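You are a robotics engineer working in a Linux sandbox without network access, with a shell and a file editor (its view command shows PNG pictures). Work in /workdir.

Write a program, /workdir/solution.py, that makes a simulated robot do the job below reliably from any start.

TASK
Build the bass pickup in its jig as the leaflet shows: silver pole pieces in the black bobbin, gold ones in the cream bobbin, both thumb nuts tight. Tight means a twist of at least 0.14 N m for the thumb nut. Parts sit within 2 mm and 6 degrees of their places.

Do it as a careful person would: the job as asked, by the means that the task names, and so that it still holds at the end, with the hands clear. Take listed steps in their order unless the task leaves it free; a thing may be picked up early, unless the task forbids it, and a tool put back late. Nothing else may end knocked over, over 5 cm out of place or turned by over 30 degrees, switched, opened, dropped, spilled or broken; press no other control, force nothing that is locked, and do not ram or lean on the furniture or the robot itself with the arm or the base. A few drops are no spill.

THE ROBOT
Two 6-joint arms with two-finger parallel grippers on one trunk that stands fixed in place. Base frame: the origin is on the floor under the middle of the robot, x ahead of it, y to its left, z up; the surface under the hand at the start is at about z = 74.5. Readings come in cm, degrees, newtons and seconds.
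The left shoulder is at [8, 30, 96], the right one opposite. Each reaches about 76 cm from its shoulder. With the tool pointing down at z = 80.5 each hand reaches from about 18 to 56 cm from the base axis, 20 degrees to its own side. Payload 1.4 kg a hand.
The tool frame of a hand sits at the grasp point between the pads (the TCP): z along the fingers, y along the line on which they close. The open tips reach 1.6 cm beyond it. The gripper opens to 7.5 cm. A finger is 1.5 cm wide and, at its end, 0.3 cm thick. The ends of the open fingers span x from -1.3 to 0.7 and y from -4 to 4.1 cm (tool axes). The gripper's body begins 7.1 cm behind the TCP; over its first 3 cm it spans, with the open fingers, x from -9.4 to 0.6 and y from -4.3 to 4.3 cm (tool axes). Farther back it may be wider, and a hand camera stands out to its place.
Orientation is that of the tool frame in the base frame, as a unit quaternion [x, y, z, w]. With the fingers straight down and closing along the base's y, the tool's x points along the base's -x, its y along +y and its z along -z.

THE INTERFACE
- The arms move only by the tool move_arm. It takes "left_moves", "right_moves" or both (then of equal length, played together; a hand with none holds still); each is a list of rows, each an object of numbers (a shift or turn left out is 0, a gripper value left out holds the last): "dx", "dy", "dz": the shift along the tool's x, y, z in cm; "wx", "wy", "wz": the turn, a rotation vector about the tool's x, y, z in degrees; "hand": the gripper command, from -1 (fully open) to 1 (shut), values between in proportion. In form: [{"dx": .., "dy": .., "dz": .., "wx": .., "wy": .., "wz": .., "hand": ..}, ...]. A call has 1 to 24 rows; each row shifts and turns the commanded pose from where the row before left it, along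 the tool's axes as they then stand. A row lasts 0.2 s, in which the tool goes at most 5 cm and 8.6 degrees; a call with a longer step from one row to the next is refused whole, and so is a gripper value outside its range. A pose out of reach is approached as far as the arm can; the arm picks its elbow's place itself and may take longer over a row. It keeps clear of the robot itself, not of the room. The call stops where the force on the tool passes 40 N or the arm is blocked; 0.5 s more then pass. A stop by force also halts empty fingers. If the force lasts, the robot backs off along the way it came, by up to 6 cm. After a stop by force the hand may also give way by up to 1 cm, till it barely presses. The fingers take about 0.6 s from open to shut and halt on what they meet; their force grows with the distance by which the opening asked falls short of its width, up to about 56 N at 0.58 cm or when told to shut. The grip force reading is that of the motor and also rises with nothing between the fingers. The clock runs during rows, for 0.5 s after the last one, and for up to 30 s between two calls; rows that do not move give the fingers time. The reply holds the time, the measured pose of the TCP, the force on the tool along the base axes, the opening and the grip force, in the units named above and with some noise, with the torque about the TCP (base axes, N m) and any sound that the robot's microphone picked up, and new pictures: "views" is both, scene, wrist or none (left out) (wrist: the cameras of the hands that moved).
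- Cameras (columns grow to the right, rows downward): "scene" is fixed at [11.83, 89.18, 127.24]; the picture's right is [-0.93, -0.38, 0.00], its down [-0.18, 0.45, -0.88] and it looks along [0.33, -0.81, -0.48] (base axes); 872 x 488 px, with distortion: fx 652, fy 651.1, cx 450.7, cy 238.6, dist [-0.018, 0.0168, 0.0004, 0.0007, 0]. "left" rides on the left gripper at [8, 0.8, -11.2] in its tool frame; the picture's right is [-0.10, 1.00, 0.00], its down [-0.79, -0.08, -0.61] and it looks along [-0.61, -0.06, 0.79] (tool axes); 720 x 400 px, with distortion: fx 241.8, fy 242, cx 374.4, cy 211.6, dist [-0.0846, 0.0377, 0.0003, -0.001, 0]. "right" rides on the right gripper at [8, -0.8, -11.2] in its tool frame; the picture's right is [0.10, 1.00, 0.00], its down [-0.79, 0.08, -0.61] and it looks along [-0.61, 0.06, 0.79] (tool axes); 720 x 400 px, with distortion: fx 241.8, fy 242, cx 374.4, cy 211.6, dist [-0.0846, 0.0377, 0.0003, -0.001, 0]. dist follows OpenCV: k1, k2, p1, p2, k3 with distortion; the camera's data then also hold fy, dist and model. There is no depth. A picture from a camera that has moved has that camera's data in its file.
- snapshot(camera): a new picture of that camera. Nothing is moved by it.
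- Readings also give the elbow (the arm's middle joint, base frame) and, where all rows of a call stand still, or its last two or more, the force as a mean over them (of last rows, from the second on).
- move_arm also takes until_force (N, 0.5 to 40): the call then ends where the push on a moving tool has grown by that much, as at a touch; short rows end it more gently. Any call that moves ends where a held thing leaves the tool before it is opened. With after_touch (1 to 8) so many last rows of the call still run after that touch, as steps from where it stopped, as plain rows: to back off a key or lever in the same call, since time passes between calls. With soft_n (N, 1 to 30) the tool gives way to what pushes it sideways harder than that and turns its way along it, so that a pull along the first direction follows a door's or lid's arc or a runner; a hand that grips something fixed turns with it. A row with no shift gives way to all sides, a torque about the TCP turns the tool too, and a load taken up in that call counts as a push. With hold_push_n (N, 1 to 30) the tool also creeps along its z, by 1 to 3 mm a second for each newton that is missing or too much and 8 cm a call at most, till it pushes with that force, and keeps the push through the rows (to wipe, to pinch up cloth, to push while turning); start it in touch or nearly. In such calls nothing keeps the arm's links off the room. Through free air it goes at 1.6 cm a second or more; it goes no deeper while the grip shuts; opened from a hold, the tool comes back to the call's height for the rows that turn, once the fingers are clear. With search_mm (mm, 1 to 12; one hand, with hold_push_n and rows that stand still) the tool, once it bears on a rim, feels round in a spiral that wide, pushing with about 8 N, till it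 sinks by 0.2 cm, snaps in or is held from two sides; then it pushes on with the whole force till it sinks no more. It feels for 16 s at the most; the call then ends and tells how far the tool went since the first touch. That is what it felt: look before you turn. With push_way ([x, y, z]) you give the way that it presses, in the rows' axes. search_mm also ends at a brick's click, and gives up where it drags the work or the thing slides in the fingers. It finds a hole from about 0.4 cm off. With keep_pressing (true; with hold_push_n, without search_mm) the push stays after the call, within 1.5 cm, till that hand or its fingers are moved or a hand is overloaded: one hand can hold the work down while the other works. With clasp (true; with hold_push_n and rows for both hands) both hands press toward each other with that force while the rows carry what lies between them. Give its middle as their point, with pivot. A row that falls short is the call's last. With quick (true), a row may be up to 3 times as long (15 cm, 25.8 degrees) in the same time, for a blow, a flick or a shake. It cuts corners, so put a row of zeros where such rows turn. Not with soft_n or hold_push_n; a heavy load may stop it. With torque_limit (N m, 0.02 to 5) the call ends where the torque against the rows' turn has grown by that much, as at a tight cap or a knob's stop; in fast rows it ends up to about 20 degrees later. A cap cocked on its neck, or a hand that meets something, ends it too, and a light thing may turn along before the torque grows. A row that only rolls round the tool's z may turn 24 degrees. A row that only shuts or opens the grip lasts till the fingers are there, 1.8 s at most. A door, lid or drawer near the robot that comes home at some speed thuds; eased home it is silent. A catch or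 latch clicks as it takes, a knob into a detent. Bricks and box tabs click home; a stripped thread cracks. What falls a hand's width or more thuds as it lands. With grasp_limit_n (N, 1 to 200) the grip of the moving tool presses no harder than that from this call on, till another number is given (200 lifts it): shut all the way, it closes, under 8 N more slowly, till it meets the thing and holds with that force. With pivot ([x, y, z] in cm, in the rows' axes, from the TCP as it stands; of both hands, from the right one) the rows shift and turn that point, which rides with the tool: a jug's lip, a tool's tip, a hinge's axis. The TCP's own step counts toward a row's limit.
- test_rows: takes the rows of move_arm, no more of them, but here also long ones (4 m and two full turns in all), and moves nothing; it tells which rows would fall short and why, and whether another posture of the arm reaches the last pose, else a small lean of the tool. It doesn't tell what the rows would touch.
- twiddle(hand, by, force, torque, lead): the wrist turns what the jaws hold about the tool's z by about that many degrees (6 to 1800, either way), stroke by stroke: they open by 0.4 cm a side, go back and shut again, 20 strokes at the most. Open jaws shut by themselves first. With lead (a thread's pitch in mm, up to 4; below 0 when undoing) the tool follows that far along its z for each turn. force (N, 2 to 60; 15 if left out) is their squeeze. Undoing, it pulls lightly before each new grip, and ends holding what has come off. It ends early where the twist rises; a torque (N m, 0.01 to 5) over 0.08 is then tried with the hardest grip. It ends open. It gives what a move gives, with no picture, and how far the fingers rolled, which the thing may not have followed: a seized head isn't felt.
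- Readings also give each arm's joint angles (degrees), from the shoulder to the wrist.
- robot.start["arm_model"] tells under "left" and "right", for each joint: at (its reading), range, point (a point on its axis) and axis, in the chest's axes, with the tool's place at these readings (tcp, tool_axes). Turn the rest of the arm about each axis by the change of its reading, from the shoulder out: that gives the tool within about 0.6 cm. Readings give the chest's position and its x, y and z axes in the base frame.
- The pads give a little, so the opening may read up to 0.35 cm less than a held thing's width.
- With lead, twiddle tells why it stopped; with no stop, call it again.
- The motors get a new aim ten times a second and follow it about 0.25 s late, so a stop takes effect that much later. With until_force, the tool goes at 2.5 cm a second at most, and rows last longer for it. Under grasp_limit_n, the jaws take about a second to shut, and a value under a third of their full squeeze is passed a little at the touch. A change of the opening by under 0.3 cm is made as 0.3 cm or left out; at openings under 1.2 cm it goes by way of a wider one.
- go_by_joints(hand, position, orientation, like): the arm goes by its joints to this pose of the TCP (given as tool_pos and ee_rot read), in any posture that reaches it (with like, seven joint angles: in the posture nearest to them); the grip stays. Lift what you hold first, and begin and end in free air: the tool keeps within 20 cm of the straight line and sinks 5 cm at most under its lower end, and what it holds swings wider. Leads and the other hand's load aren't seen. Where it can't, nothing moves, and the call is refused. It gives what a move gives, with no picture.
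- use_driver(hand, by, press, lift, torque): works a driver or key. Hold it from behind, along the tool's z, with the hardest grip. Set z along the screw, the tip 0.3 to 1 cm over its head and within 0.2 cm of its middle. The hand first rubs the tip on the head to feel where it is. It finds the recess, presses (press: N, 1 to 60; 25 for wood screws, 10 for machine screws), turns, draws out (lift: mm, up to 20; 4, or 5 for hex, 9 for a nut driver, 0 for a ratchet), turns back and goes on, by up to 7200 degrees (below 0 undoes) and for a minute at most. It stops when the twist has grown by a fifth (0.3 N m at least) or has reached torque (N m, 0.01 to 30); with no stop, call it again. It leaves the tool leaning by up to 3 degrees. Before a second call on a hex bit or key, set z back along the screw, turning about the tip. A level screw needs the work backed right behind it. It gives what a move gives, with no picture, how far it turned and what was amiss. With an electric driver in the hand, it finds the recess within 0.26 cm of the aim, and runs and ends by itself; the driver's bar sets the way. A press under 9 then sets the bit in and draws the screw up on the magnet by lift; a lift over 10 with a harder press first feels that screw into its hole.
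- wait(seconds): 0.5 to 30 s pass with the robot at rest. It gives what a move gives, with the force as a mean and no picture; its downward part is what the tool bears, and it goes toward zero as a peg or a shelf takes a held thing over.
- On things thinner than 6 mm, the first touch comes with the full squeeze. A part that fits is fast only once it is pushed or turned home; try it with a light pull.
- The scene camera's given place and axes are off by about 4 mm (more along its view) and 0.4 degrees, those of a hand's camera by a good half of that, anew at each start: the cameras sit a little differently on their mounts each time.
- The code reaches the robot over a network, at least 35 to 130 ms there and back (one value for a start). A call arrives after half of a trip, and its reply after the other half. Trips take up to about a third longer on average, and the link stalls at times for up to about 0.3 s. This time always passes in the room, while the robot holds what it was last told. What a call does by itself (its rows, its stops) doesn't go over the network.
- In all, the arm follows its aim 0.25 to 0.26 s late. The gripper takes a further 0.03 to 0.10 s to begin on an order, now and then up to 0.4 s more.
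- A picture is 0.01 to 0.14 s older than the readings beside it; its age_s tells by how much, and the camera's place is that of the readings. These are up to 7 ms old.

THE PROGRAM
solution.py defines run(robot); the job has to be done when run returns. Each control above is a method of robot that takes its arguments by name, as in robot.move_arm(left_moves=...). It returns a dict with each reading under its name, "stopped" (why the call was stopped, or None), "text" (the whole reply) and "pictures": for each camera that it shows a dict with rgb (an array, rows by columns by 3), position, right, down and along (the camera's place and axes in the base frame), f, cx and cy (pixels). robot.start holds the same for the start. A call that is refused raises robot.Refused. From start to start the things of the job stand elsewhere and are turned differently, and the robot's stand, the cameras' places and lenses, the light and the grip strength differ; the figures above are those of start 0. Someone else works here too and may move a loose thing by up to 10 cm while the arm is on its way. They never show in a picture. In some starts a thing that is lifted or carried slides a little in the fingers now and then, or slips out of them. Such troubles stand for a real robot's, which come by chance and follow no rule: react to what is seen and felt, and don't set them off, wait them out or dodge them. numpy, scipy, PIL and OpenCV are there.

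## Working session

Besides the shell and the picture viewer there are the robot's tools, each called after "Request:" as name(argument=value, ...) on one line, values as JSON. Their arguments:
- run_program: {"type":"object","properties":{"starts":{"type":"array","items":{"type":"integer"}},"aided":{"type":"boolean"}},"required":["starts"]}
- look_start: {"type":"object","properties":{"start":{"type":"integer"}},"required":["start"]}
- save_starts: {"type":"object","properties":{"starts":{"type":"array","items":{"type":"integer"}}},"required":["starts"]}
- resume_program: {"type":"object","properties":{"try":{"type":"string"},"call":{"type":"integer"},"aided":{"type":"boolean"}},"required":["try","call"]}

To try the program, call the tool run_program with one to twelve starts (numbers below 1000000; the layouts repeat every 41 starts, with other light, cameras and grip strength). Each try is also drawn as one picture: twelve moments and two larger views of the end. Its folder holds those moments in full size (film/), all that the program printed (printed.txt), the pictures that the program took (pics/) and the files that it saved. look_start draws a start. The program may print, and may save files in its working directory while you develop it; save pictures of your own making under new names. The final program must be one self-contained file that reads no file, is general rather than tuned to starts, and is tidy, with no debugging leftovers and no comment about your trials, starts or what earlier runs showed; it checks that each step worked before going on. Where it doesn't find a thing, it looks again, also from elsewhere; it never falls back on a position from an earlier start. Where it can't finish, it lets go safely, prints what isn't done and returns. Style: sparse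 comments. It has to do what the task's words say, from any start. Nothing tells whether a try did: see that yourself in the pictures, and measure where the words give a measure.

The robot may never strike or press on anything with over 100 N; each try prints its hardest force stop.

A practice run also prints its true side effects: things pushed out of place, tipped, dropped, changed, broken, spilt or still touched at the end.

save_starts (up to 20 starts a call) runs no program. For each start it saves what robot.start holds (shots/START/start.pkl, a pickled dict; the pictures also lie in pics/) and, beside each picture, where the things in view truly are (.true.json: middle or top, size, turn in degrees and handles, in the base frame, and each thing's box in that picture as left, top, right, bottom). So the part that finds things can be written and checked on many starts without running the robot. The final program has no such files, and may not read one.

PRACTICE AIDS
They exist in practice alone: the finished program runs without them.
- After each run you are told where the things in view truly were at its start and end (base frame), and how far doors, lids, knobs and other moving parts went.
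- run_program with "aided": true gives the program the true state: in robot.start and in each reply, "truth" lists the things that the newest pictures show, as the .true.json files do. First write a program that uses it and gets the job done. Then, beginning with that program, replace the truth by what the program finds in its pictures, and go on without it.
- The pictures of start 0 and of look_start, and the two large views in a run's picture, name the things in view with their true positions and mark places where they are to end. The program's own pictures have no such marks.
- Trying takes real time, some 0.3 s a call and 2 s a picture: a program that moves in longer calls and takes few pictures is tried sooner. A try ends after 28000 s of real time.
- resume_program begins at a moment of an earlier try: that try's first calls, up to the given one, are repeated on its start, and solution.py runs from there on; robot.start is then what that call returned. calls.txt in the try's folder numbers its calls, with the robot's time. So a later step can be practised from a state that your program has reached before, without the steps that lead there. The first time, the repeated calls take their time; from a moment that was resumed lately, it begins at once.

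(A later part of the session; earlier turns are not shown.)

```bash
cd /workdir; cat src/job.py
```

```text
from bench import *

NUT_HOME, PITCH, RUN_DOWN, FIRM, ATTEMPTS = 4.1, 0.07, 6.5 * 360, 0.22, 8
SEATED = {"bobbin": 0.1, "pole": 0.2, "cover": 0.18, "nut": 0.2}
# The way of a bobbin's lowest corner from its seat, pressing beyond what stops it: x, y, z, pitch, roll.
DIP = [(-0.45, 0.55, 0.7, 3, 10), (-0.45, 0.55, -0.4, 3, 10), (-0.45, -0.8, -0.4, 3, 10), (-0.45, -0.6, -0.5, 0, 10),
       (0.7, -0.2, -0.6, 0, 10), (0.5, 0, -0.6, 0, 4), (0.1, 0, -0.2, 0, 4)]
TURNING = Grasps(round_grasps(2.15, (0.5, 1.5), (1.2, 1.4), 9.0, range(-30, 51, 5)), SPINS)


def resampled(poses, step):
    """Poses along a turn, about step degrees apart."""
    gap = np.linalg.norm(twist(poses[1], poses[0])[:3])
    shares = np.linspace(0, len(poses) - 1, 1 + math.ceil(gap * (len(poses) - 1) / step))[:-1]
    return [shifted(poses[int(s)], s % 1 * twist(poses[int(s) + 1], poses[int(s)])) for s in shares] + [poses[-1]]


class Job(Bench):
    """The steps of the leaflet."""

    turned, jig_known = 0.0, False

    def measure_jig(self):
        """The baseplate has some play in the jig, so its studs and bobbins are measured again after each firm push."""
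        if self.jig_known:
            return
        views = self.views_of([T[:3, 3] * [1, 0.5, 1] for T in self.studs for _ in range(2)], 15, (-40, 40, 40, -40))
        for k, T in enumerate(self.studs):
            found, _, share = fit_part(STUD_POST, T, spread_in(np.eye(3), [0.1] * 3, (0.1, 0.1, 0.01)), views, 0.18, self.things(near=T))
            self.studs[k] = found if share > 0.25 else T
            note("stud", found[:3, 3], share, self.robot.plate())
        for part in self.parts:
            if part.fitted and part.shape is BOBBIN and not any(p.fitted for p in self.parts if p.shape is COVER):
                T = self.plate @ frame(None, (math.copysign(ROW, part.pose[0, 3]), 0, 0.65))
                part.pose = fit_part(BOBBIN, T, spread_in(np.eye(3), (0.1, 0.1, 0.3), (0.04, 0.04, 0.01)), views, 0.1, self.things(part, T))[0]
                note("bobbin", part.pose[:3, 3], twist(part.pose, T), truth(self, BOBBIN, part.pose))
        self.jig_known = True

    @property
    def plate(self):
        a, b = (T[:3, 3] for T in self.studs)
        return frame(rot([0, 0, math.degrees(math.atan2(a[0] - b[0], b[1] - a[1]))]), (*(a + b)[:2] / 2, PLATE))

    def see_in_jig(self, part, seat, guesses):
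        """Measures a part that has been let go in the jig, starting from guesses (pose, play of turns, play of shifts)."""
        views = self.views_of([seat[:3, 3]] * 2, 16, (-40, 40))
        others = self.things(part, seat)
        fits = [fit_part(part.shape, T, spread_in(np.eye(3), turn, shift), views, 2 * max(shift), others) for T, turn, shift in guesses]
        T, _, share = fits[np.argmax([fit[2] - 0.04 * (k > 0) for k, fit in enumerate(fits)])]
        note("  in jig", twist(T, seat), np.array([f[2] for f in fits]), truth(self, part.shape, T))
        if share < 0.25:
            raise Trouble(f"the {part.shape.name} is not where it was put")
        part.pose, part.sharp = T, True
        self.map_room()
        if T[2, 3] > seat[2, 3] + SEATED[part.shape.name]:
            raise Trouble(f"the {part.shape.name} is not down in its place")

    def guide(self, poses):
        """Leads the held part slowly through these poses, as far as what it meets lets it."""
        arm = self.holder
        corners = [arm.pose] + [T @ inv(self.in_hand) for T in poses]
        path = []
        for a, b in zip(corners, corners[1:]):
            d = twist(b, a)
            n = 1 + int(np.linalg.norm(d[3:]) / 0.15 + np.linalg.norm(d[:3]) / 2)
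            path += [arm.joints_for(shifted(a, d * (k + 1) / n)) for k in range(n)]
        self.check(arm.follow(path, free=False))

    def fit_bobbin(self, part, x):
        """Dips one corner into the pocket, slides it against the end rail and then the far rail, and lets the rest drop in."""
        seat = self.plate @ frame(None, (x, 0, 0.65))
        corner = frame(None, (1.1, -4.4, -0.65))

        def dipped(x, y, z, pitch, roll):
            return seat @ corner @ frame(rot([pitch, roll, 0]), (x, y, z)) @ inv(corner)

        start = dipped(*DIP[0])
        self.fetch(part, start)
        way_up = inv(start) @ self.carry(start, 2.0)
        for height in (0.7, 0.0):
            self.see_held()
            self.check(self.holder.line(raised(start, height) @ way_up @ inv(self.in_hand), 0.5))
        self.guide([dipped(*step) @ way_up for step in DIP[1:]])
        note("  stir", twist(self.holder.pose @ self.in_hand, seat @ way_up), truth(self, BOBBIN, seat))
        self.release(seat)
        guesses = [(seat, (0.2, 0.3, 0.4), (0.06, 0.06, 0.015)), (raised(seat, 0.35), (1, 3, 2), (0.3, 0.3, 0.15))]
        guesses += [(raised(seat, 0.2) @ frame(rot([0, s, 0])), (0.5, 1.5, 1), (0.25, 0.1, 0.04)) for s in (11, -11)]
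        guesses += [(raised(seat, 0.17) @ frame(rot([s, 0, 0])), (0.2, 0.3, 0.4), (0.06, 0.2, 0.015)) for s in (2.3, -2.3)]
        self.see_in_jig(part, seat, guesses)

    def rest_on_rim(self, view, pose):
        """Corrects the part's place in the hand, given that it stands on the rim at the height of pose."""
        shape, T = self.held.shape, view.tool @ self.in_hand
        sight, others = T[:3, 3] - view.T[:3, 3], self.things(near=T)
        starts = [frame(None, way * (pose[2, 3] - T[2, 3]) / way[2]) @ T for way in (sight, np.array([0, 0, 1.0]))]
        fits = [fit_part(shape, start, spread_in(np.eye(3), [0.7] * 3, (0.15, 0.15, 0.03)), [view], 0.28, others) for start in starts]
        on_rim = max(fits, key=lambda fit: fit[2])[0]
        note("  on rim", np.array([f[2] for f in fits]), twist(on_rim, T), truth(self, shape, on_rim))
        self.in_hand = inv(view.tool) @ on_rim

    def engage(self, pose, mouths, depth):
        """Lowers the held part from this pose, at which it just meets its mates at the mouths, till it is on or in them."""
        arm, shape, rim = self.holder, self.held.shape, mouths[0][2]

        def tips():
            return move(self.in_hand @ inv(pose), mouths)

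        def sink(by):
            arm.sink(tips().mean(0), rim - by)
            self.check()
            return rim - move(arm.pose, tips().mean(0))[2]

        self.see_held()
        self.check(arm.line(raised(pose, 0.55) @ inv(self.in_hand), 0.7))
        if shape is not COVER:
            # The camera cannot tell how far the part stands out of the fingers; a touch beside the mouth does.
            self.see_held()
            arm.aim(tips(), np.add(mouths, (0, 0.42, 0)), 0.1)
            reached = sink(0.6)
            if reached > 0.4:
                reached = sink(1.1)
            note("  touch %.2f" % reached)
            self.rest_on_rim(arm.look(), pose)
            sink(-0.5)
        for _ in range(10):
            self.see_held()
            left = arm.aim(tips(), mouths)
            first = sink(0.5)
            if (first > 0.12 or shape is NUT) and sink(depth + 0.15) < depth - 0.15:
                note("  wiggle", rim - move(arm.pose, tips().mean(0))[2])
                self.guide([frame(None, (x, y, -depth - 0.1)) @ pose for x, y in ((0.15, 0), (0, 0.15), (-0.15, 0), (0, -0.15), (0, 0))])
            view = arm.look()
            T = view.tool @ self.in_hand
            spread = spread_in(np.eye(3), [0.7] * 3, (0.04, 0.04, 0.3))
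            inside, _, share = fit_part(shape, frame(T[:3, :3], (*pose[:2, 3], T[2, 3])), spread, [view], 0.4, self.things(near=T))
            felt, seen = pose[2, 3] - T[2, 3], pose[2, 3] - inside[2, 3]
            note("  peck left %.2f d1 %.2f felt %.2f seen %.2f share %.2f" % (left, first, felt, seen, share), "T", twist(T, pose), truth(self, shape, pose), arm.q)
            if felt > 0.3 and seen > 0.3:
                self.in_hand = inv(view.tool) @ inside
                return
            self.rest_on_rim(view, pose)
            sink(-0.5)
        raise Trouble(f"the {shape.name} will not go on")

    def fit_pole(self, part, x, y):
        bobbin = next(p for p in self.parts if p.shape is BOBBIN and p.pose[0, 3] * x > 0)
        mouth = move(bobbin.pose, (0, y, 0.65))
        goal = frame(None, mouth + (0, 0, 0.3))
        self.fetch(part, goal)
        pose = raised(self.carry(goal, 2.3), 0.8)
        self.engage(pose, [mouth], 0.7)
        seat = raised(pose, -1.3)
        self.release(seat)
        self.see_in_jig(part, seat, [(seat, [0.5] * 3, (0.04, 0.04, 0.03)), (raised(seat, 0.6), [2] * 3, (0.05, 0.05, 0.3))])

    def fit_cover(self, part):
        seat = raised(self.plate, 1.0)
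        goal = raised(seat, 0.8)
        self.fetch(part, goal)
        pose = raised(self.carry(goal, 2.3), 0.5)
        self.engage(pose, [T[:3, 3] + (0, 0, 0.65) for T in self.studs], 0.55)
        self.release(seat)
        self.see_in_jig(part, seat, [(seat, [0.3] * 3, (0.06, 0.06, 0.03)), (raised(seat, 0.7), [4] * 3, (0.2, 0.2, 0.4))])

    def fit_nut(self, part, number):
        stud = self.studs[number]
        if np.linalg.norm(part.pose[:2, 3] - stud[:2, 3]) > 0.3 or part.pose[2, 3] > NUT_HOME + 0.7 or not part.sharp:
            goal, self.turned = raised(stud, 1.55), 0.0
            self.fetch(part, goal)
            pose = raised(self.carry(goal, 2.0), 0.6)
            self.engage(pose, [stud[:3, 3] + (0, 0, 0.65)], 0.6)
            self.release(raised(pose, -0.6))
            self.see_in_jig(part, part.pose, [(part.pose, [1.0] * 3, (0.06, 0.06, 0.15))])
        self.tighten(part)

    def strokes(self, part):
        """For each hand that can turn the nut, the tool's poses along its best stroke; the better hand comes first."""
        self.map_room(part)
        found = []
        for arm in self.arms.values():
            cost, T = all_costs(arm, self.room, TURNING, frame(None, (*part.pose[:2, 3], NUT_HOME)), 0.9)
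            best = (-np.inf,)
            for steps in range(2, 13):
                runs = np.array([np.roll(cost, -k, 0) for k in range(steps + 1)])
                worth = math.log(steps) - 0.25 * runs.max(0) - 0.25 * runs.mean(0) - 0.3 * TURNING.costs
                first, k = np.unravel_index(worth.argmax(), worth.shape)
                if worth[first, k] > best[0]:
                    best = (worth[first, k], arm, [T[(first + n) % len(SPINS), k] for n in range(steps, -1, -1)])
            found += [best] * (len(best) > 1)
        self.map_room()
        return [way[1:] for way in sorted(found, key=lambda way: -way[0])]

    def turn(self, arm, stroke, height, force):
        """One stroke at the nut. Gives the angle and the twist that was felt at its end."""
        start = raised(stroke[0], height)
        for _ in range(2):
            if np.linalg.norm(twist(start, arm.pose)[3:]) > 0.17:
                arm.line(start)
        start = arm.pose
        arm.grip(0, force)
        if not 1.8 < arm.width < 2.4:
            arm.grip(3.1)
            self.withdraw(arm)
            raise Trouble("the fingers missed the nut")
        stopped = arm.follow([arm.joints_for(raised(T, height - 0.2)) for T in resampled(stroke, 7.5)[1:]], free=False)
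        angle, felt = -twist(arm.pose, start)[2], arm.reply[arm.hand + "_wrist_torque"][2]
        note("  stroke %.0f" % angle, force, arm.reply[arm.hand + "_wrist_torque"], arm.reply[arm.hand + "_ft_force"], arm.width, arm.reply[arm.hand + "_grip_force"],
             twist(start, raised(stroke[0], height))[3:], twist(arm.pose, raised(stroke[-1], height))[2:], self.robot.nut(start))
        arm.grip(3.1)
        if stopped:
            self.withdraw(arm)
            raise Trouble(stopped)
        return angle, felt

    def tighten(self, part):
        """Runs the nut down, then grips harder till the twist is well above what is asked."""
        for arm, stroke in self.strokes(part):
            self.use(arm.hand)
            self.exit = np.eye(4)
            self.travel(arm, raised(stroke[0], 3.0), opening=3.1)
            arm.look()
            force, twists = 33, []
            for count in range(200):
                height = max(0.4 - PITCH * self.turned / 360, 0)
                arm.follow([arm.joints_for(raised(T, height + 0.1)) for T in resampled(stroke, 7.5)[-2:0:-1]] * (count > 0)
                           + [arm.joints_for(raised(stroke[0], height + 0.1 + h)) for h in (2, 1)] * (count == 0) + [arm.joints_for(raised(stroke[0], height))])
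                if count % 5 == 0 or count == 1:
                    self.refit(part, [arm.look()], 0.3)
                angle, felt = self.turn(arm, stroke, height, force)
                self.turned += angle
                part.pose[2, 3] = NUT_HOME + height
                if self.turned > RUN_DOWN:
                    twists.append(felt)
                    if len(twists) > 1 and np.mean(twists[-2:]) > FIRM or len(twists) > 7:
                        break
                    force += 6 * (felt < FIRM)
            self.withdraw(arm)
            home = frame(None, (*part.pose[:2, 3], NUT_HOME))
            self.see_in_jig(part, home, [(home, [0.5] * 3, (0.06, 0.06, 0.15))])
            if np.mean(twists[-2:]) > FIRM:
                self.turned = 0.0
                return
        raise Trouble("the nut does not feel tight")

    def choose(self, shape, shade):
        """The next part of this shape to try: pale for a shade of 1, dark for -1, any for 0."""
        loose = [p for p in self.parts if p.shape is shape and not p.fitted]
        for _ in range(3):
            known = [p for p in loose if p.pose is not None]
            doubt = -0.3 if len(known) == len(loose) else 0.0
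            right = [p for p in known if p.paleness * shade >= 0] or [p for p in known if p.paleness * shade > doubt]
            if right:
                return min(right, key=lambda p: (p.pose[2, 3] < PLATE, p.failures, -p.paleness * shade))
            if len(known) == len(loose):
                max(known, key=lambda p: p.paleness * shade).pose = None
            self.take_stock(self.survey())
        raise Trouble(f"no {shape.name} is to be found")

    def attempt(self, shape, shade, fit, *place):
        for _ in range(ATTEMPTS):
            part = None
            try:
                if self.held:
                    self.set_down()
                self.measure_jig()
                part = self.choose(shape, shade)
                fit(part, *place)
                part.fitted, self.jig_known = True, shape is POLE and sum(p.fitted for p in self.parts if p.shape is POLE) not in (3, 7)
                return True
            except (Trouble, self.robot.Refused) as trouble:
                print("Trying again:", trouble)
                self.jig_known = False
                if part:
                    part.failures += 1
        return False

    def steps_left(self):
        steps = [("cream bobbin", BOBBIN, 1, self.fit_bobbin, ROW), ("black bobbin", BOBBIN, -1, self.fit_bobbin, -ROW)]
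        for name, shade, x in (("gold", -1, ROW), ("silver", 1, -ROW)):
            steps += [(f"{name} pole {k + 1}", POLE, shade, self.fit_pole, x, y) for k, y in enumerate(HOLE_ROW)]
        steps += [("cover", COVER, 0, self.fit_cover)] + [(f"thumb nut {k + 1}", NUT, 0, self.fit_nut, k) for k in (0, 1)]
        return steps[sum(p.fitted for p in self.parts):]
```

```bash
cd /workdir; cat src/bench.py
```

```text
from rig import *

STOCK = ((COVER, 1), (BOBBIN, 2), (NUT, 2), (POLE, 8))


def truth(bench, shape, T): return bench.robot.error(shape, T)  # dev
class Part:
    """A part's pose is None while it is lost, and sharp once it has been measured from near by."""

    def __init__(self, shape):
        self.shape, self.pose, self.paleness = shape, None, 0.0
        self.sharp, self.fitted, self.failures = False, False, 0


def backed(T, distance):
    """The pose drawn back upward in the plane of its fingers."""
    return frame(None, distance * unit([0, 0, 1] - T[2, 1] * T[:3, 1])) @ T


def between_pads(T):
    """Where closing fingers bring a round part that was at T (tool axes)."""
    slant, pad = T[1, 2] * (abs(T[1, 2]) < 0.85), frame(None, (0, 0, 1.05))
    T = pad @ frame(rot(np.degrees(np.arcsin(slant)) * unit(np.cross([0, 1, 0], T[:3, 2])))) @ inv(pad) @ T
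    return frame(T[:3, :3], T[:3, 3] * [1, 0, 1])


def spread_in(R, turn, shift):
    """A covariance of turns and shifts that are given along the axes R."""
    both = np.kron(np.eye(2), R)
    return both @ np.diag(np.r_[turn, shift]) ** 2 @ both.T


class Bench(Rig):
    """Finding, taking and setting down the parts."""

    def __init__(self, robot):
        super().__init__(robot)
        self.parts = [Part(shape) for shape, count in STOCK for _ in range(count)]
        self.studs = [frame(None, (0, y, PLATE + 0.65)) for y in (-STUD, STUD)]
        self.held, self.holder, self.in_hand, self.held_width = None, None, None, 0.0
        self.exit, self.alike = np.eye(4), None
        self.misses, self.chance = [], np.random.default_rng(0)

    def things(self, but=None, near=None):
        found = [(p.shape, p.pose) for p in self.parts if p is not but and p is not self.held and p.pose is not None] + [RAILS_AT]
        return [(shape, T) for shape, T in found if near is None or np.linalg.norm(T[:3, 3] - near[:3, 3]) < shape.radius + 7]

    def map_room(self, but=None):
        self.room.update(self.things(but) + [(STUD_POST, T) for T in self.studs])

    def take_stock(self, views, wanted=None):
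        """Looks in the views for the wanted part, or for all that are lost."""
        evidence = Evidence(views, self.board)
        for thing in self.things():
            evidence.explain(*thing)
        for shape, _ in STOCK:
            lost = [p for p in self.parts if p.shape is shape and p.pose is None and wanted in (None, p)]
            for part, T in zip(lost, evidence.find(shape, len(lost), self.things(), self.misses) if lost else []):
                part.pose, part.sharp = T, wanted is part or shape is POLE and abs(T[2, 2]) > 0.9
                part.paleness = paleness(shape, T, views) if shape in (POLE, BOBBIN) else 0.0
                note("found", shape.name, T[:3, 3], T[:3, 2], "%.2f" % part.paleness, truth(self, shape, T))
        self.map_room()

    def views_of(self, targets, distance, turns):
        """Pictures of the targets from these sides, by the hand that sees them better."""
        views = []
        for target, turn in zip(targets, turns):
            options = {hand: self.viewpoints(hand, target, distance, turn) for hand in HANDS}
            hand = min(HANDS, key=lambda h: np.min(options[h][1], initial=np.inf) + 1.5 * (h not in self.busy))
            if len(options[hand][0]):
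                views.append(self.view_from(self.use(hand), options[hand][0][0]))
        return views

    def look_for(self, part):
        """Seeks a part at the place where it was last, and then farther round it."""
        place, views = np.r_[part.pose[:2, 3], 0.5], []
        if support(*place[:2]) > 1 and self.refit(part, self.views_of([part.pose[:3, 3]] * 2, 16, (-30, 30))):
            part.sharp = True
            return
        for shifts, turns in (([(0, 0, 0)] * 2, (-35, 35)), ([(7, 7, 0), (7, -7, 0), (-7, -7, 0), (-7, 7, 0)], (0, 0, 0, 0))):
            views += self.views_of(place + shifts, 20, np.add(turns, self.chance.normal() * 10 * min(part.failures, 2)))
            part.pose = None
            self.take_stock(views, part)
            if part.pose is not None:
                part.sharp = np.linalg.norm(part.pose[:2, 3] - place[:2]) < 6
                return
        raise Trouble(f"a {part.shape.name} is lost")

    def refit(self, part, views, reach=0.6):
        """Measures a part anew where it rests. Tells whether it is there."""
        spread = spread_in(np.eye(3), (0.5, 0.5, 4), (reach / 2, reach / 2, 0.02))
        others = self.things(part, part.pose)
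        T, _, share = max((fit_part(part.shape, part.pose, spread, views, r, others) for r in (0.1, reach)), key=lambda fit: fit[2])
        note("  refit", part.shape.name, "share %.2f" % share, twist(T, part.pose), [v.agree for v in views], truth(self, part.shape, T))
        if share > 0.22:
            part.pose = T
        return share > (0.22 if reach < 0.5 else 0.3)

    def spots(self, part, toward, count=5):
        """Free, flat places where a part can be set down."""
        self.map_room(part)
        size = part.shape.radius
        P = move(inv(self.board), lattice(np.arange(28, 54, 2.0), np.arange(-46, 47, 2.0), [FELT_HEIGHT]))
        ring = np.concatenate([circle(np.zeros(3), r, 16)[:, 0] for r in np.linspace(0.1, 1, 5)])
        ground, around = support(P[:, 0], P[:, 1]), P[:, None] + ring * (size + 0.6)
        flat = np.ptp(support(around[..., 0], around[..., 1]), axis=1) < 0.01
        T = np.array([frame(None, (*p[:2], z)) for p, z in zip(P, ground)])
        free = flat & (ground < 0.1) & (self.room.gaps(T, ring * (size + 1.2), [1])[0] > -1.0)
        roomy = sum(np.maximum(self.room.gaps(T, ring * (size + more), [2])[0], -2) for more in (1, 3, 6))
        cost = np.linalg.norm(P - toward, axis=1) / 20 + np.abs(move(self.board, P)[:, 0] - 42) / 8 - roomy / 2 - ground
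        chosen = []
        for k in np.flatnonzero(free)[np.argsort(cost[free])]:
            if len(chosen) < count and all(np.linalg.norm(T[k, :3, 3] - other[:3, 3]) > 12 for other in chosen):
                chosen.append(T[k])
        return chosen

    def rests(self, part, toward, ways):
        """Poses in which the part may be set down on its way."""
        return [spot @ raised(way, -move(way, part.shape.points)[:, 2].min()) for spot in self.spots(part, toward) for way in ways]

    def hardness(self, grasps, at):
        """What the easiest grasp of a part at this pose costs, with the arm, the tool's pose and the grasp's number."""
        options = []
        for arm in self.arms.values():
            cost, T = reach_costs(arm, self.room, grasps, at)
            k = np.argmin(cost + grasps.costs)
            options.append((min(cost[k] + grasps.costs[k], HOPELESS), arm, T[k], k))
        return min(options, key=lambda option: option[0])

    def pulls(self, arm, line):
        """The cost and the tool's poses for leading the shut fingertips along a line, as upright as the reach allows."""
        yaw, lean, roll = lattice((-20, 0, 20), np.arange(20, 73, 4), np.arange(-90, 91, 15)).T
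        way = line - move(inv(self.board), (6.0, 30.0 * SIDE[arm.hand], 0))
        T = hinge(2, yaw[:, None] + np.degrees(np.arctan2(way[:, 1], way[:, 0])), 0) @ (hinge(1, -lean, 0) @ frame(DOWN) @ hinge(2, roll, 0))[:, None]
        corners = placed(T, lattice((0.65, -0.6), (-0.3, 0.3), [1.6]))
        low = np.exp(-corners[..., 2:] / 0.1)
        T[..., :3, 3] = line - (corners * low).sum(-2) / low.sum(-2)
        cost = (arm.strain(T) + arm.strain(raised(T, 2.0))).max(1) / 2 + self.room.crowding(raised(T, -0.3), 0.0, 0.0).max(1) + lean / 20 + np.abs(roll) / 90
        return cost.min(), T[cost.argmin()]

    def plan_drag(self, part):
        """The best way to draw a flat part to where it is easier to take: its gain, the arm, the tool's poses and the part's new pose."""
        grasps, shoulders = GRASPS[part.shape.name], move(inv(self.board), [(6.0, 30.0, 0), (6.0, -30.0, 0)])

        def remoteness(T):
            return 0.7 * np.linalg.norm(T[..., None, :2, 3] - shoulders[:, :2], axis=-1).min(-1).clip(60, None)

        starts, ends, poses, tight = slides(self.room, part.shape, part.pose)
        costs, tried, best = remoteness(poses) + 0.05 * np.linalg.norm(ends - starts, axis=1) + 2 * tight, [], (np.inf, None, None, None)
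        for k in np.argsort(costs):
            if len(tried) < 40 and all(np.abs(np.r_[starts[k] - starts[n], ends[k] - ends[n]]).max() > 1.5 for n in tried):
                tried.append(k)
                cost = costs[k] + self.hardness(grasps, poses[k])[0]
                for arm in self.arms.values() if cost < best[0] else ():
                    effort, path = self.pulls(arm, np.linspace(starts[k], ends[k], 2 + int(np.linalg.norm(ends[k] - starts[k]) / 2)))
                    best = min(best, (cost + 0.4 * effort, arm, path, poses[k]), key=lambda plan: plan[0])
        return remoteness(part.pose) + self.hardness(grasps, part.pose)[0] - best[0], *best[1:]

    def drag(self, part, arm, path, end):
        self.use(arm.hand)
        self.map_room()
        self.travel(arm, raised(path[0], 2.0), opening=0.0)
        for height in (0.8, 0.4):
            arm.look()
            arm.line(raised(path[0], height), 0.7)
        arm.look()
        note("  drag from", twist(arm.pose, path[0]), arm.q, truth(self, part.shape, part.pose))
        path = [raised(path[0], 0.2)] + [raised(T, -0.75) for T in path]
        arm.follow([arm.joints_for(shifted(a, twist(b, a) * k / 6)) for a, b in zip(path, path[1:]) for k in range(1, 7)], free=False)
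        note("  drag to", twist(arm.pose, path[-1]), arm.q, truth(self, part.shape, end))
        part.pose, part.sharp, self.exit = end, False, np.eye(4)
        self.withdraw(arm)

    def ease(self, part, stuck):
        """Moves a part that is hard to take to a better place, if that is worth it. Tells whether it did."""
        self.map_room(part)
        if part.shape.name in ROUGH_GRASPS:
            cost, arm, T, k = self.hardness(ROUGH_GRASPS[part.shape.name], part.pose)
            note("rough", part.shape.name, part.pose[:3, 3], arm.hand, "%.1f" % cost, arm.joints_for(T))
            if cost >= HOPELESS or not stuck:
                return False
            self.pick(part, arm, T, ROUGH_GRASPS[part.shape.name], k)
            self.set_down()
            return True
        if abs(part.pose[2, 2]) < 0.5 or part.pose[2, 3] > PLATE:
            return False
        gain, arm, path, end = self.plan_drag(part)
        note("drag", part.shape.name, part.pose[:3, 3], "gain %.1f" % gain, arm and (arm.hand, end[:3, 3], rotvec(end[:3, :3])[2].round(), arm.joints_for(path[0])))
        if arm is None or gain < 0 and not stuck:
            return False
        self.drag(part, arm, path, end)
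        return True

    def route(self, part, goal):
        """The first leg of a part's best way to its goal: the grasp's cost, the arm, its pose, the grasps, the one to use, and where to go."""
        shape, grasps = part.shape, GRASPS[part.shape.name]
        halfway, on_side = (part.pose[:3, 3] + goal[:3, 3]) / 2, shape is BOBBIN and abs(part.pose[2, 2]) < 0.5
        self.map_room(part)

        def costs(at):
            return np.array([reach_costs(arm, self.room, grasps, at)[0] for arm in self.arms.values()])

        if on_side:
            part.pose = max(part.pose @ grasps.alike, key=lambda T: T[2, 0] + 0.1 * unit(T[:3, 3]) @ T[:3, 2])
            grasps = FACE_GRASPS
        start = costs(part.pose) + grasps.costs + [[0.3 * (hand not in self.busy)] for hand in HANDS]
        start += self.chance.random(start.shape) * min(part.failures, 3)
        if on_side:
            # Let go at this slant, it falls flat.
            targets = self.rests(part, halfway, SPINS[::3] @ frame(rot([0, -45, 0])))
            total = start + [costs(at) for at in targets]
        else:
            end = costs(goal) + np.where(grasps.exits.any(1) | (shape is not BOBBIN), 0, np.inf)
            targets, total = [goal], (start + end)[None]
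        if not on_side and total.min() > REGRASP + 1:
            ways = {NUT: [np.eye(4), *SPINS[::3] @ frame(NUT_LYING)], POLE: [np.eye(4), *SPINS[:18:3] @ frame(LYING)]}.get(shape, SPINS[:18:3])
            rests = self.rests(part, halfway, ways)
            there = np.array([costs(at) for at in rests])
            last = (there + end + grasps.costs).min((1, 2)) + REGRASP
            more = np.array([((c + there + grasps.costs).min((1, 2)) + last).min() for c in there]) + REGRASP
            targets, total = targets + rests, np.r_[total, start + there + np.minimum(last, more)[:, None, None]]
        leg, hand, k = np.unravel_index(total.argmin(), total.shape)
        arm = self.arms[HANDS[hand]]
        note("route", shape.name, part.pose[:3, 3], arm.hand, "cost %.1f direct %.1f start %.1f" % (total.min(), total[0].min(), start[hand, k]), "to", targets[leg][:3, 3], targets[leg][:3, 2], "G", rotvec(DOWN @ grasps.poses[k][:3, :3]).round(), grasps.poses[k][:3, 3])
        cost = start[hand, k] if np.isfinite(total.min()) else np.inf
        return cost, arm, reach_costs(arm, self.room, grasps, part.pose)[1][k], grasps, k, targets[leg]

    def pick(self, part, arm, T, grasps, number):
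        self.use(arm.hand)
        self.map_room(part)
        grasp, self.alike = inv(part.pose) @ T, grasps.alike
        width, self.exit = grasps.widths[number], frame(None, grasps.exits[number])
        in_holes = grasps.exits[number].any()
        spare = 0.65 if in_holes else next((s for s in (1.8, 1.4, 1.0) if self.room.gaps(T, finger_points(width + s), [1])[0] > 0), 0.8)
        self.map_room()
        self.travel(arm, backed(T @ self.exit, 2.0 if in_holes else part.shape.size[2] / 2 + 2.5), opening=width + spare)
        stops, views = [grasp @ self.exit] * int(in_holes) + [grasp], []
        for k in range(8):
            views.append(arm.look())
            if not self.refit(part, views[-1:], 0.3 if k else 0.6):
                self.give_up(part, arm, "is not where it was")
            off = twist(part.pose @ stops[0], arm.pose)
            note("  off", off, arm.q)
            if np.linalg.norm(off[3:5]) < 0.17 + 0.03 * k and abs(off[5]) < 0.11 + 0.03 * k + 0.2 * (len(stops) - 1):
                stops.pop(0)
                if not stops:
                    break
            if k == 7 or arm.line(part.pose @ stops[0], 1.0):
                self.give_up(part, arm, "cannot be reached")
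        if part.shape is POLE:
            before, part.paleness = part.paleness, (part.paleness + 2 * paleness(part.shape, part.pose, views)) / 3
            note("  paleness %.2f -> %.2f" % (before, part.paleness))
            if before * part.paleness < 0:
                self.withdraw(arm)
                raise Trouble(f"the {part.shape.name} is of the other colour")
        if in_holes:
            arm.sink(FINGER_CORNER, move(arm.pose, FINGER_CORNER)[2] - 0.25)
        arm.grip(0, GRIP[part.shape.name])
        note("  closed", arm.width, width)
        if not width - 0.45 < arm.width < width + 0.3:
            self.misses.append(part.pose[:3, 3])
            arm.grip(width + spare)
            self.give_up(part, arm, "was missed by the fingers")
        view = arm.look()
        if part.shape in (POLE, NUT):
            part.pose = view.tool @ between_pads(inv(view.tool) @ part.pose)
        self.refit(part, [view], 0.3)
        self.held, self.holder, self.in_hand, self.held_width = part, arm, inv(view.tool) @ part.pose, arm.width
        note("  in hand", self.in_hand[:3, 3], self.in_hand[:3, 2])
        self.map_room()
        self.check(arm.line(backed(arm.pose, 2.5), 1.0))

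    def give_up(self, part, arm, why):
        part.sharp = False
        if arm:
            self.withdraw(arm)
        raise Trouble(f"the {part.shape.name} {why}")

    def check(self, stopped=None):
        """Makes sure that the part is still in the hand."""
        if self.holder.width < self.held_width - 0.4 or stopped:
            raise Trouble(stopped or "the part slipped out")

    def see_held(self):
        """Measures where the part sits in the fingers; how far it is from the camera cannot be seen."""
        arm, shape = self.holder, self.held.shape
        view = arm.look()
        T = view.tool @ self.in_hand
        sight, others = unit(T[:3, 3] - view.T[:3, 3]), self.things(near=T)
        spread = spread_in(view.tool[:3, :3], (0.7, 1.0 if shape in (POLE, NUT) else 3.0, 0.7), (0, 0, 0))
        spread[3:, 3:] = 0.12 ** 2 * (np.eye(3) - 0.97 * np.outer(sight, sight))
        fits = [fit_part(shape, T, spread, [view], 0.3, others)]
        fits += [fit_part(shape, T, spread, [view], 0.1, others), fit_part(shape, T, 6 * spread, [view], 0.65, others)]
        T = fits[np.argmax([fit[2] - handicap for fit, handicap in zip(fits, (0, 0.03, 0.12))])][0]
        note("  held", shape.name, "shares", np.array([f[2] for f in fits]), twist(inv(view.tool) @ T, self.in_hand), view.agree, truth(self, shape, T))
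        self.in_hand = inv(view.tool) @ T

    def carry(self, target, height):
        """Brings the held part to this height over its target. Gives the pose that it is to take there."""
        arm, shape = self.holder, self.held.shape
        grasps = Grasps([(inv(self.in_hand), self.held_width, 0.0, None)], self.alike)
        cost, T = reach_costs(arm, self.room, grasps, target, spare=0.4, least=-0.25)
        note("carry cost", cost)
        if not np.isfinite(cost[0]):
            raise Trouble(f"the {shape.name} sits badly in the hand")
        self.travel(arm, raised(T[0], height), move(self.in_hand, shape.points))
        self.check()
        return T[0] @ self.in_hand

    def lower(self, pose):
        """Moves the held part onto this pose and lets go."""
        arm = self.holder
        for height in (0.6, -0.1):
            self.see_held()
            goal = raised(pose, height) @ inv(self.in_hand)
            self.check(arm.line(goal, 0.5, free=height > 0))
            note("  lower", twist(arm.pose, goal))
        self.release(pose)

    def release(self, pose):
        arm, part = self.holder, self.held
        arm.grip(self.held_width + 0.7)
        part.pose, part.sharp, self.held = pose, False, None
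        self.withdraw(arm)
        self.map_room()

    def withdraw(self, arm):
        out = arm.pose @ self.exit
        arm.follow([arm.joints_for(backed(out, height)) for height in (0, 0.6, 1.2, 1.9, 2.6)])

    def set_down(self):
        """Frees the hand: a part that is still held is put on a free spot just as it sits in the fingers."""
        arm, part = self.holder, self.held
        arm.grip(0, GRIP[part.shape.name])
        if arm.width > self.held_width - 0.4:
            arm.line(raised(arm.pose, 2.0))
            load = move(self.in_hand, part.shape.points)
            now = frame((arm.pose @ self.in_hand)[:3, :3]) @ inv(self.in_hand)
            low = min(move(now, load)[:, 2].min(), move(now, finger_points(arm.width))[:, 2].min() - 0.1)
            poses = np.array([raised(spot, -low) @ turn @ now for spot in self.spots(part, arm.pose[:3, 3]) for turn in SPINS])
            goal = poses[np.argmin(arm.strain(poses) + arm.strain(raised(poses, 3.0)) + self.room.crowding(raised(poses, 0.3), arm.width, 0.7))]
            self.travel(arm, raised(goal, 1.5), load)
            arm.look()
            arm.line(goal, 0.5, free=False)
        self.release(arm.pose @ self.in_hand)

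    def fetch(self, part, goal):
        """Ends with the part in a hand that can put it at its goal."""
        pale = part.paleness > 0
        for _ in range(8):
            for _ in range(2):
                if not part.sharp:
                    self.look_for(part)
            if pale != (part.paleness > 0):
                raise Trouble(f"the {part.shape.name} is of the other colour")
            cost, *grasp, target = self.route(part, goal)
            if cost > 4.5 and self.ease(part, np.isinf(cost) or part.failures > 1):
                continue
            if np.isinf(cost):
                self.give_up(part, None, "is out of the hands' reach")
            self.pick(part, *grasp)
            if target is goal:
                return
            self.lower(self.carry(target, 1.5))
        raise Trouble(f"the {part.shape.name} cannot be taken the right way")


REGRASP, HOPELESS = 2.0, 14.0
GRIP = {"pole": 25, "nut": 25, "bobbin": 28, "cover": 28}
```

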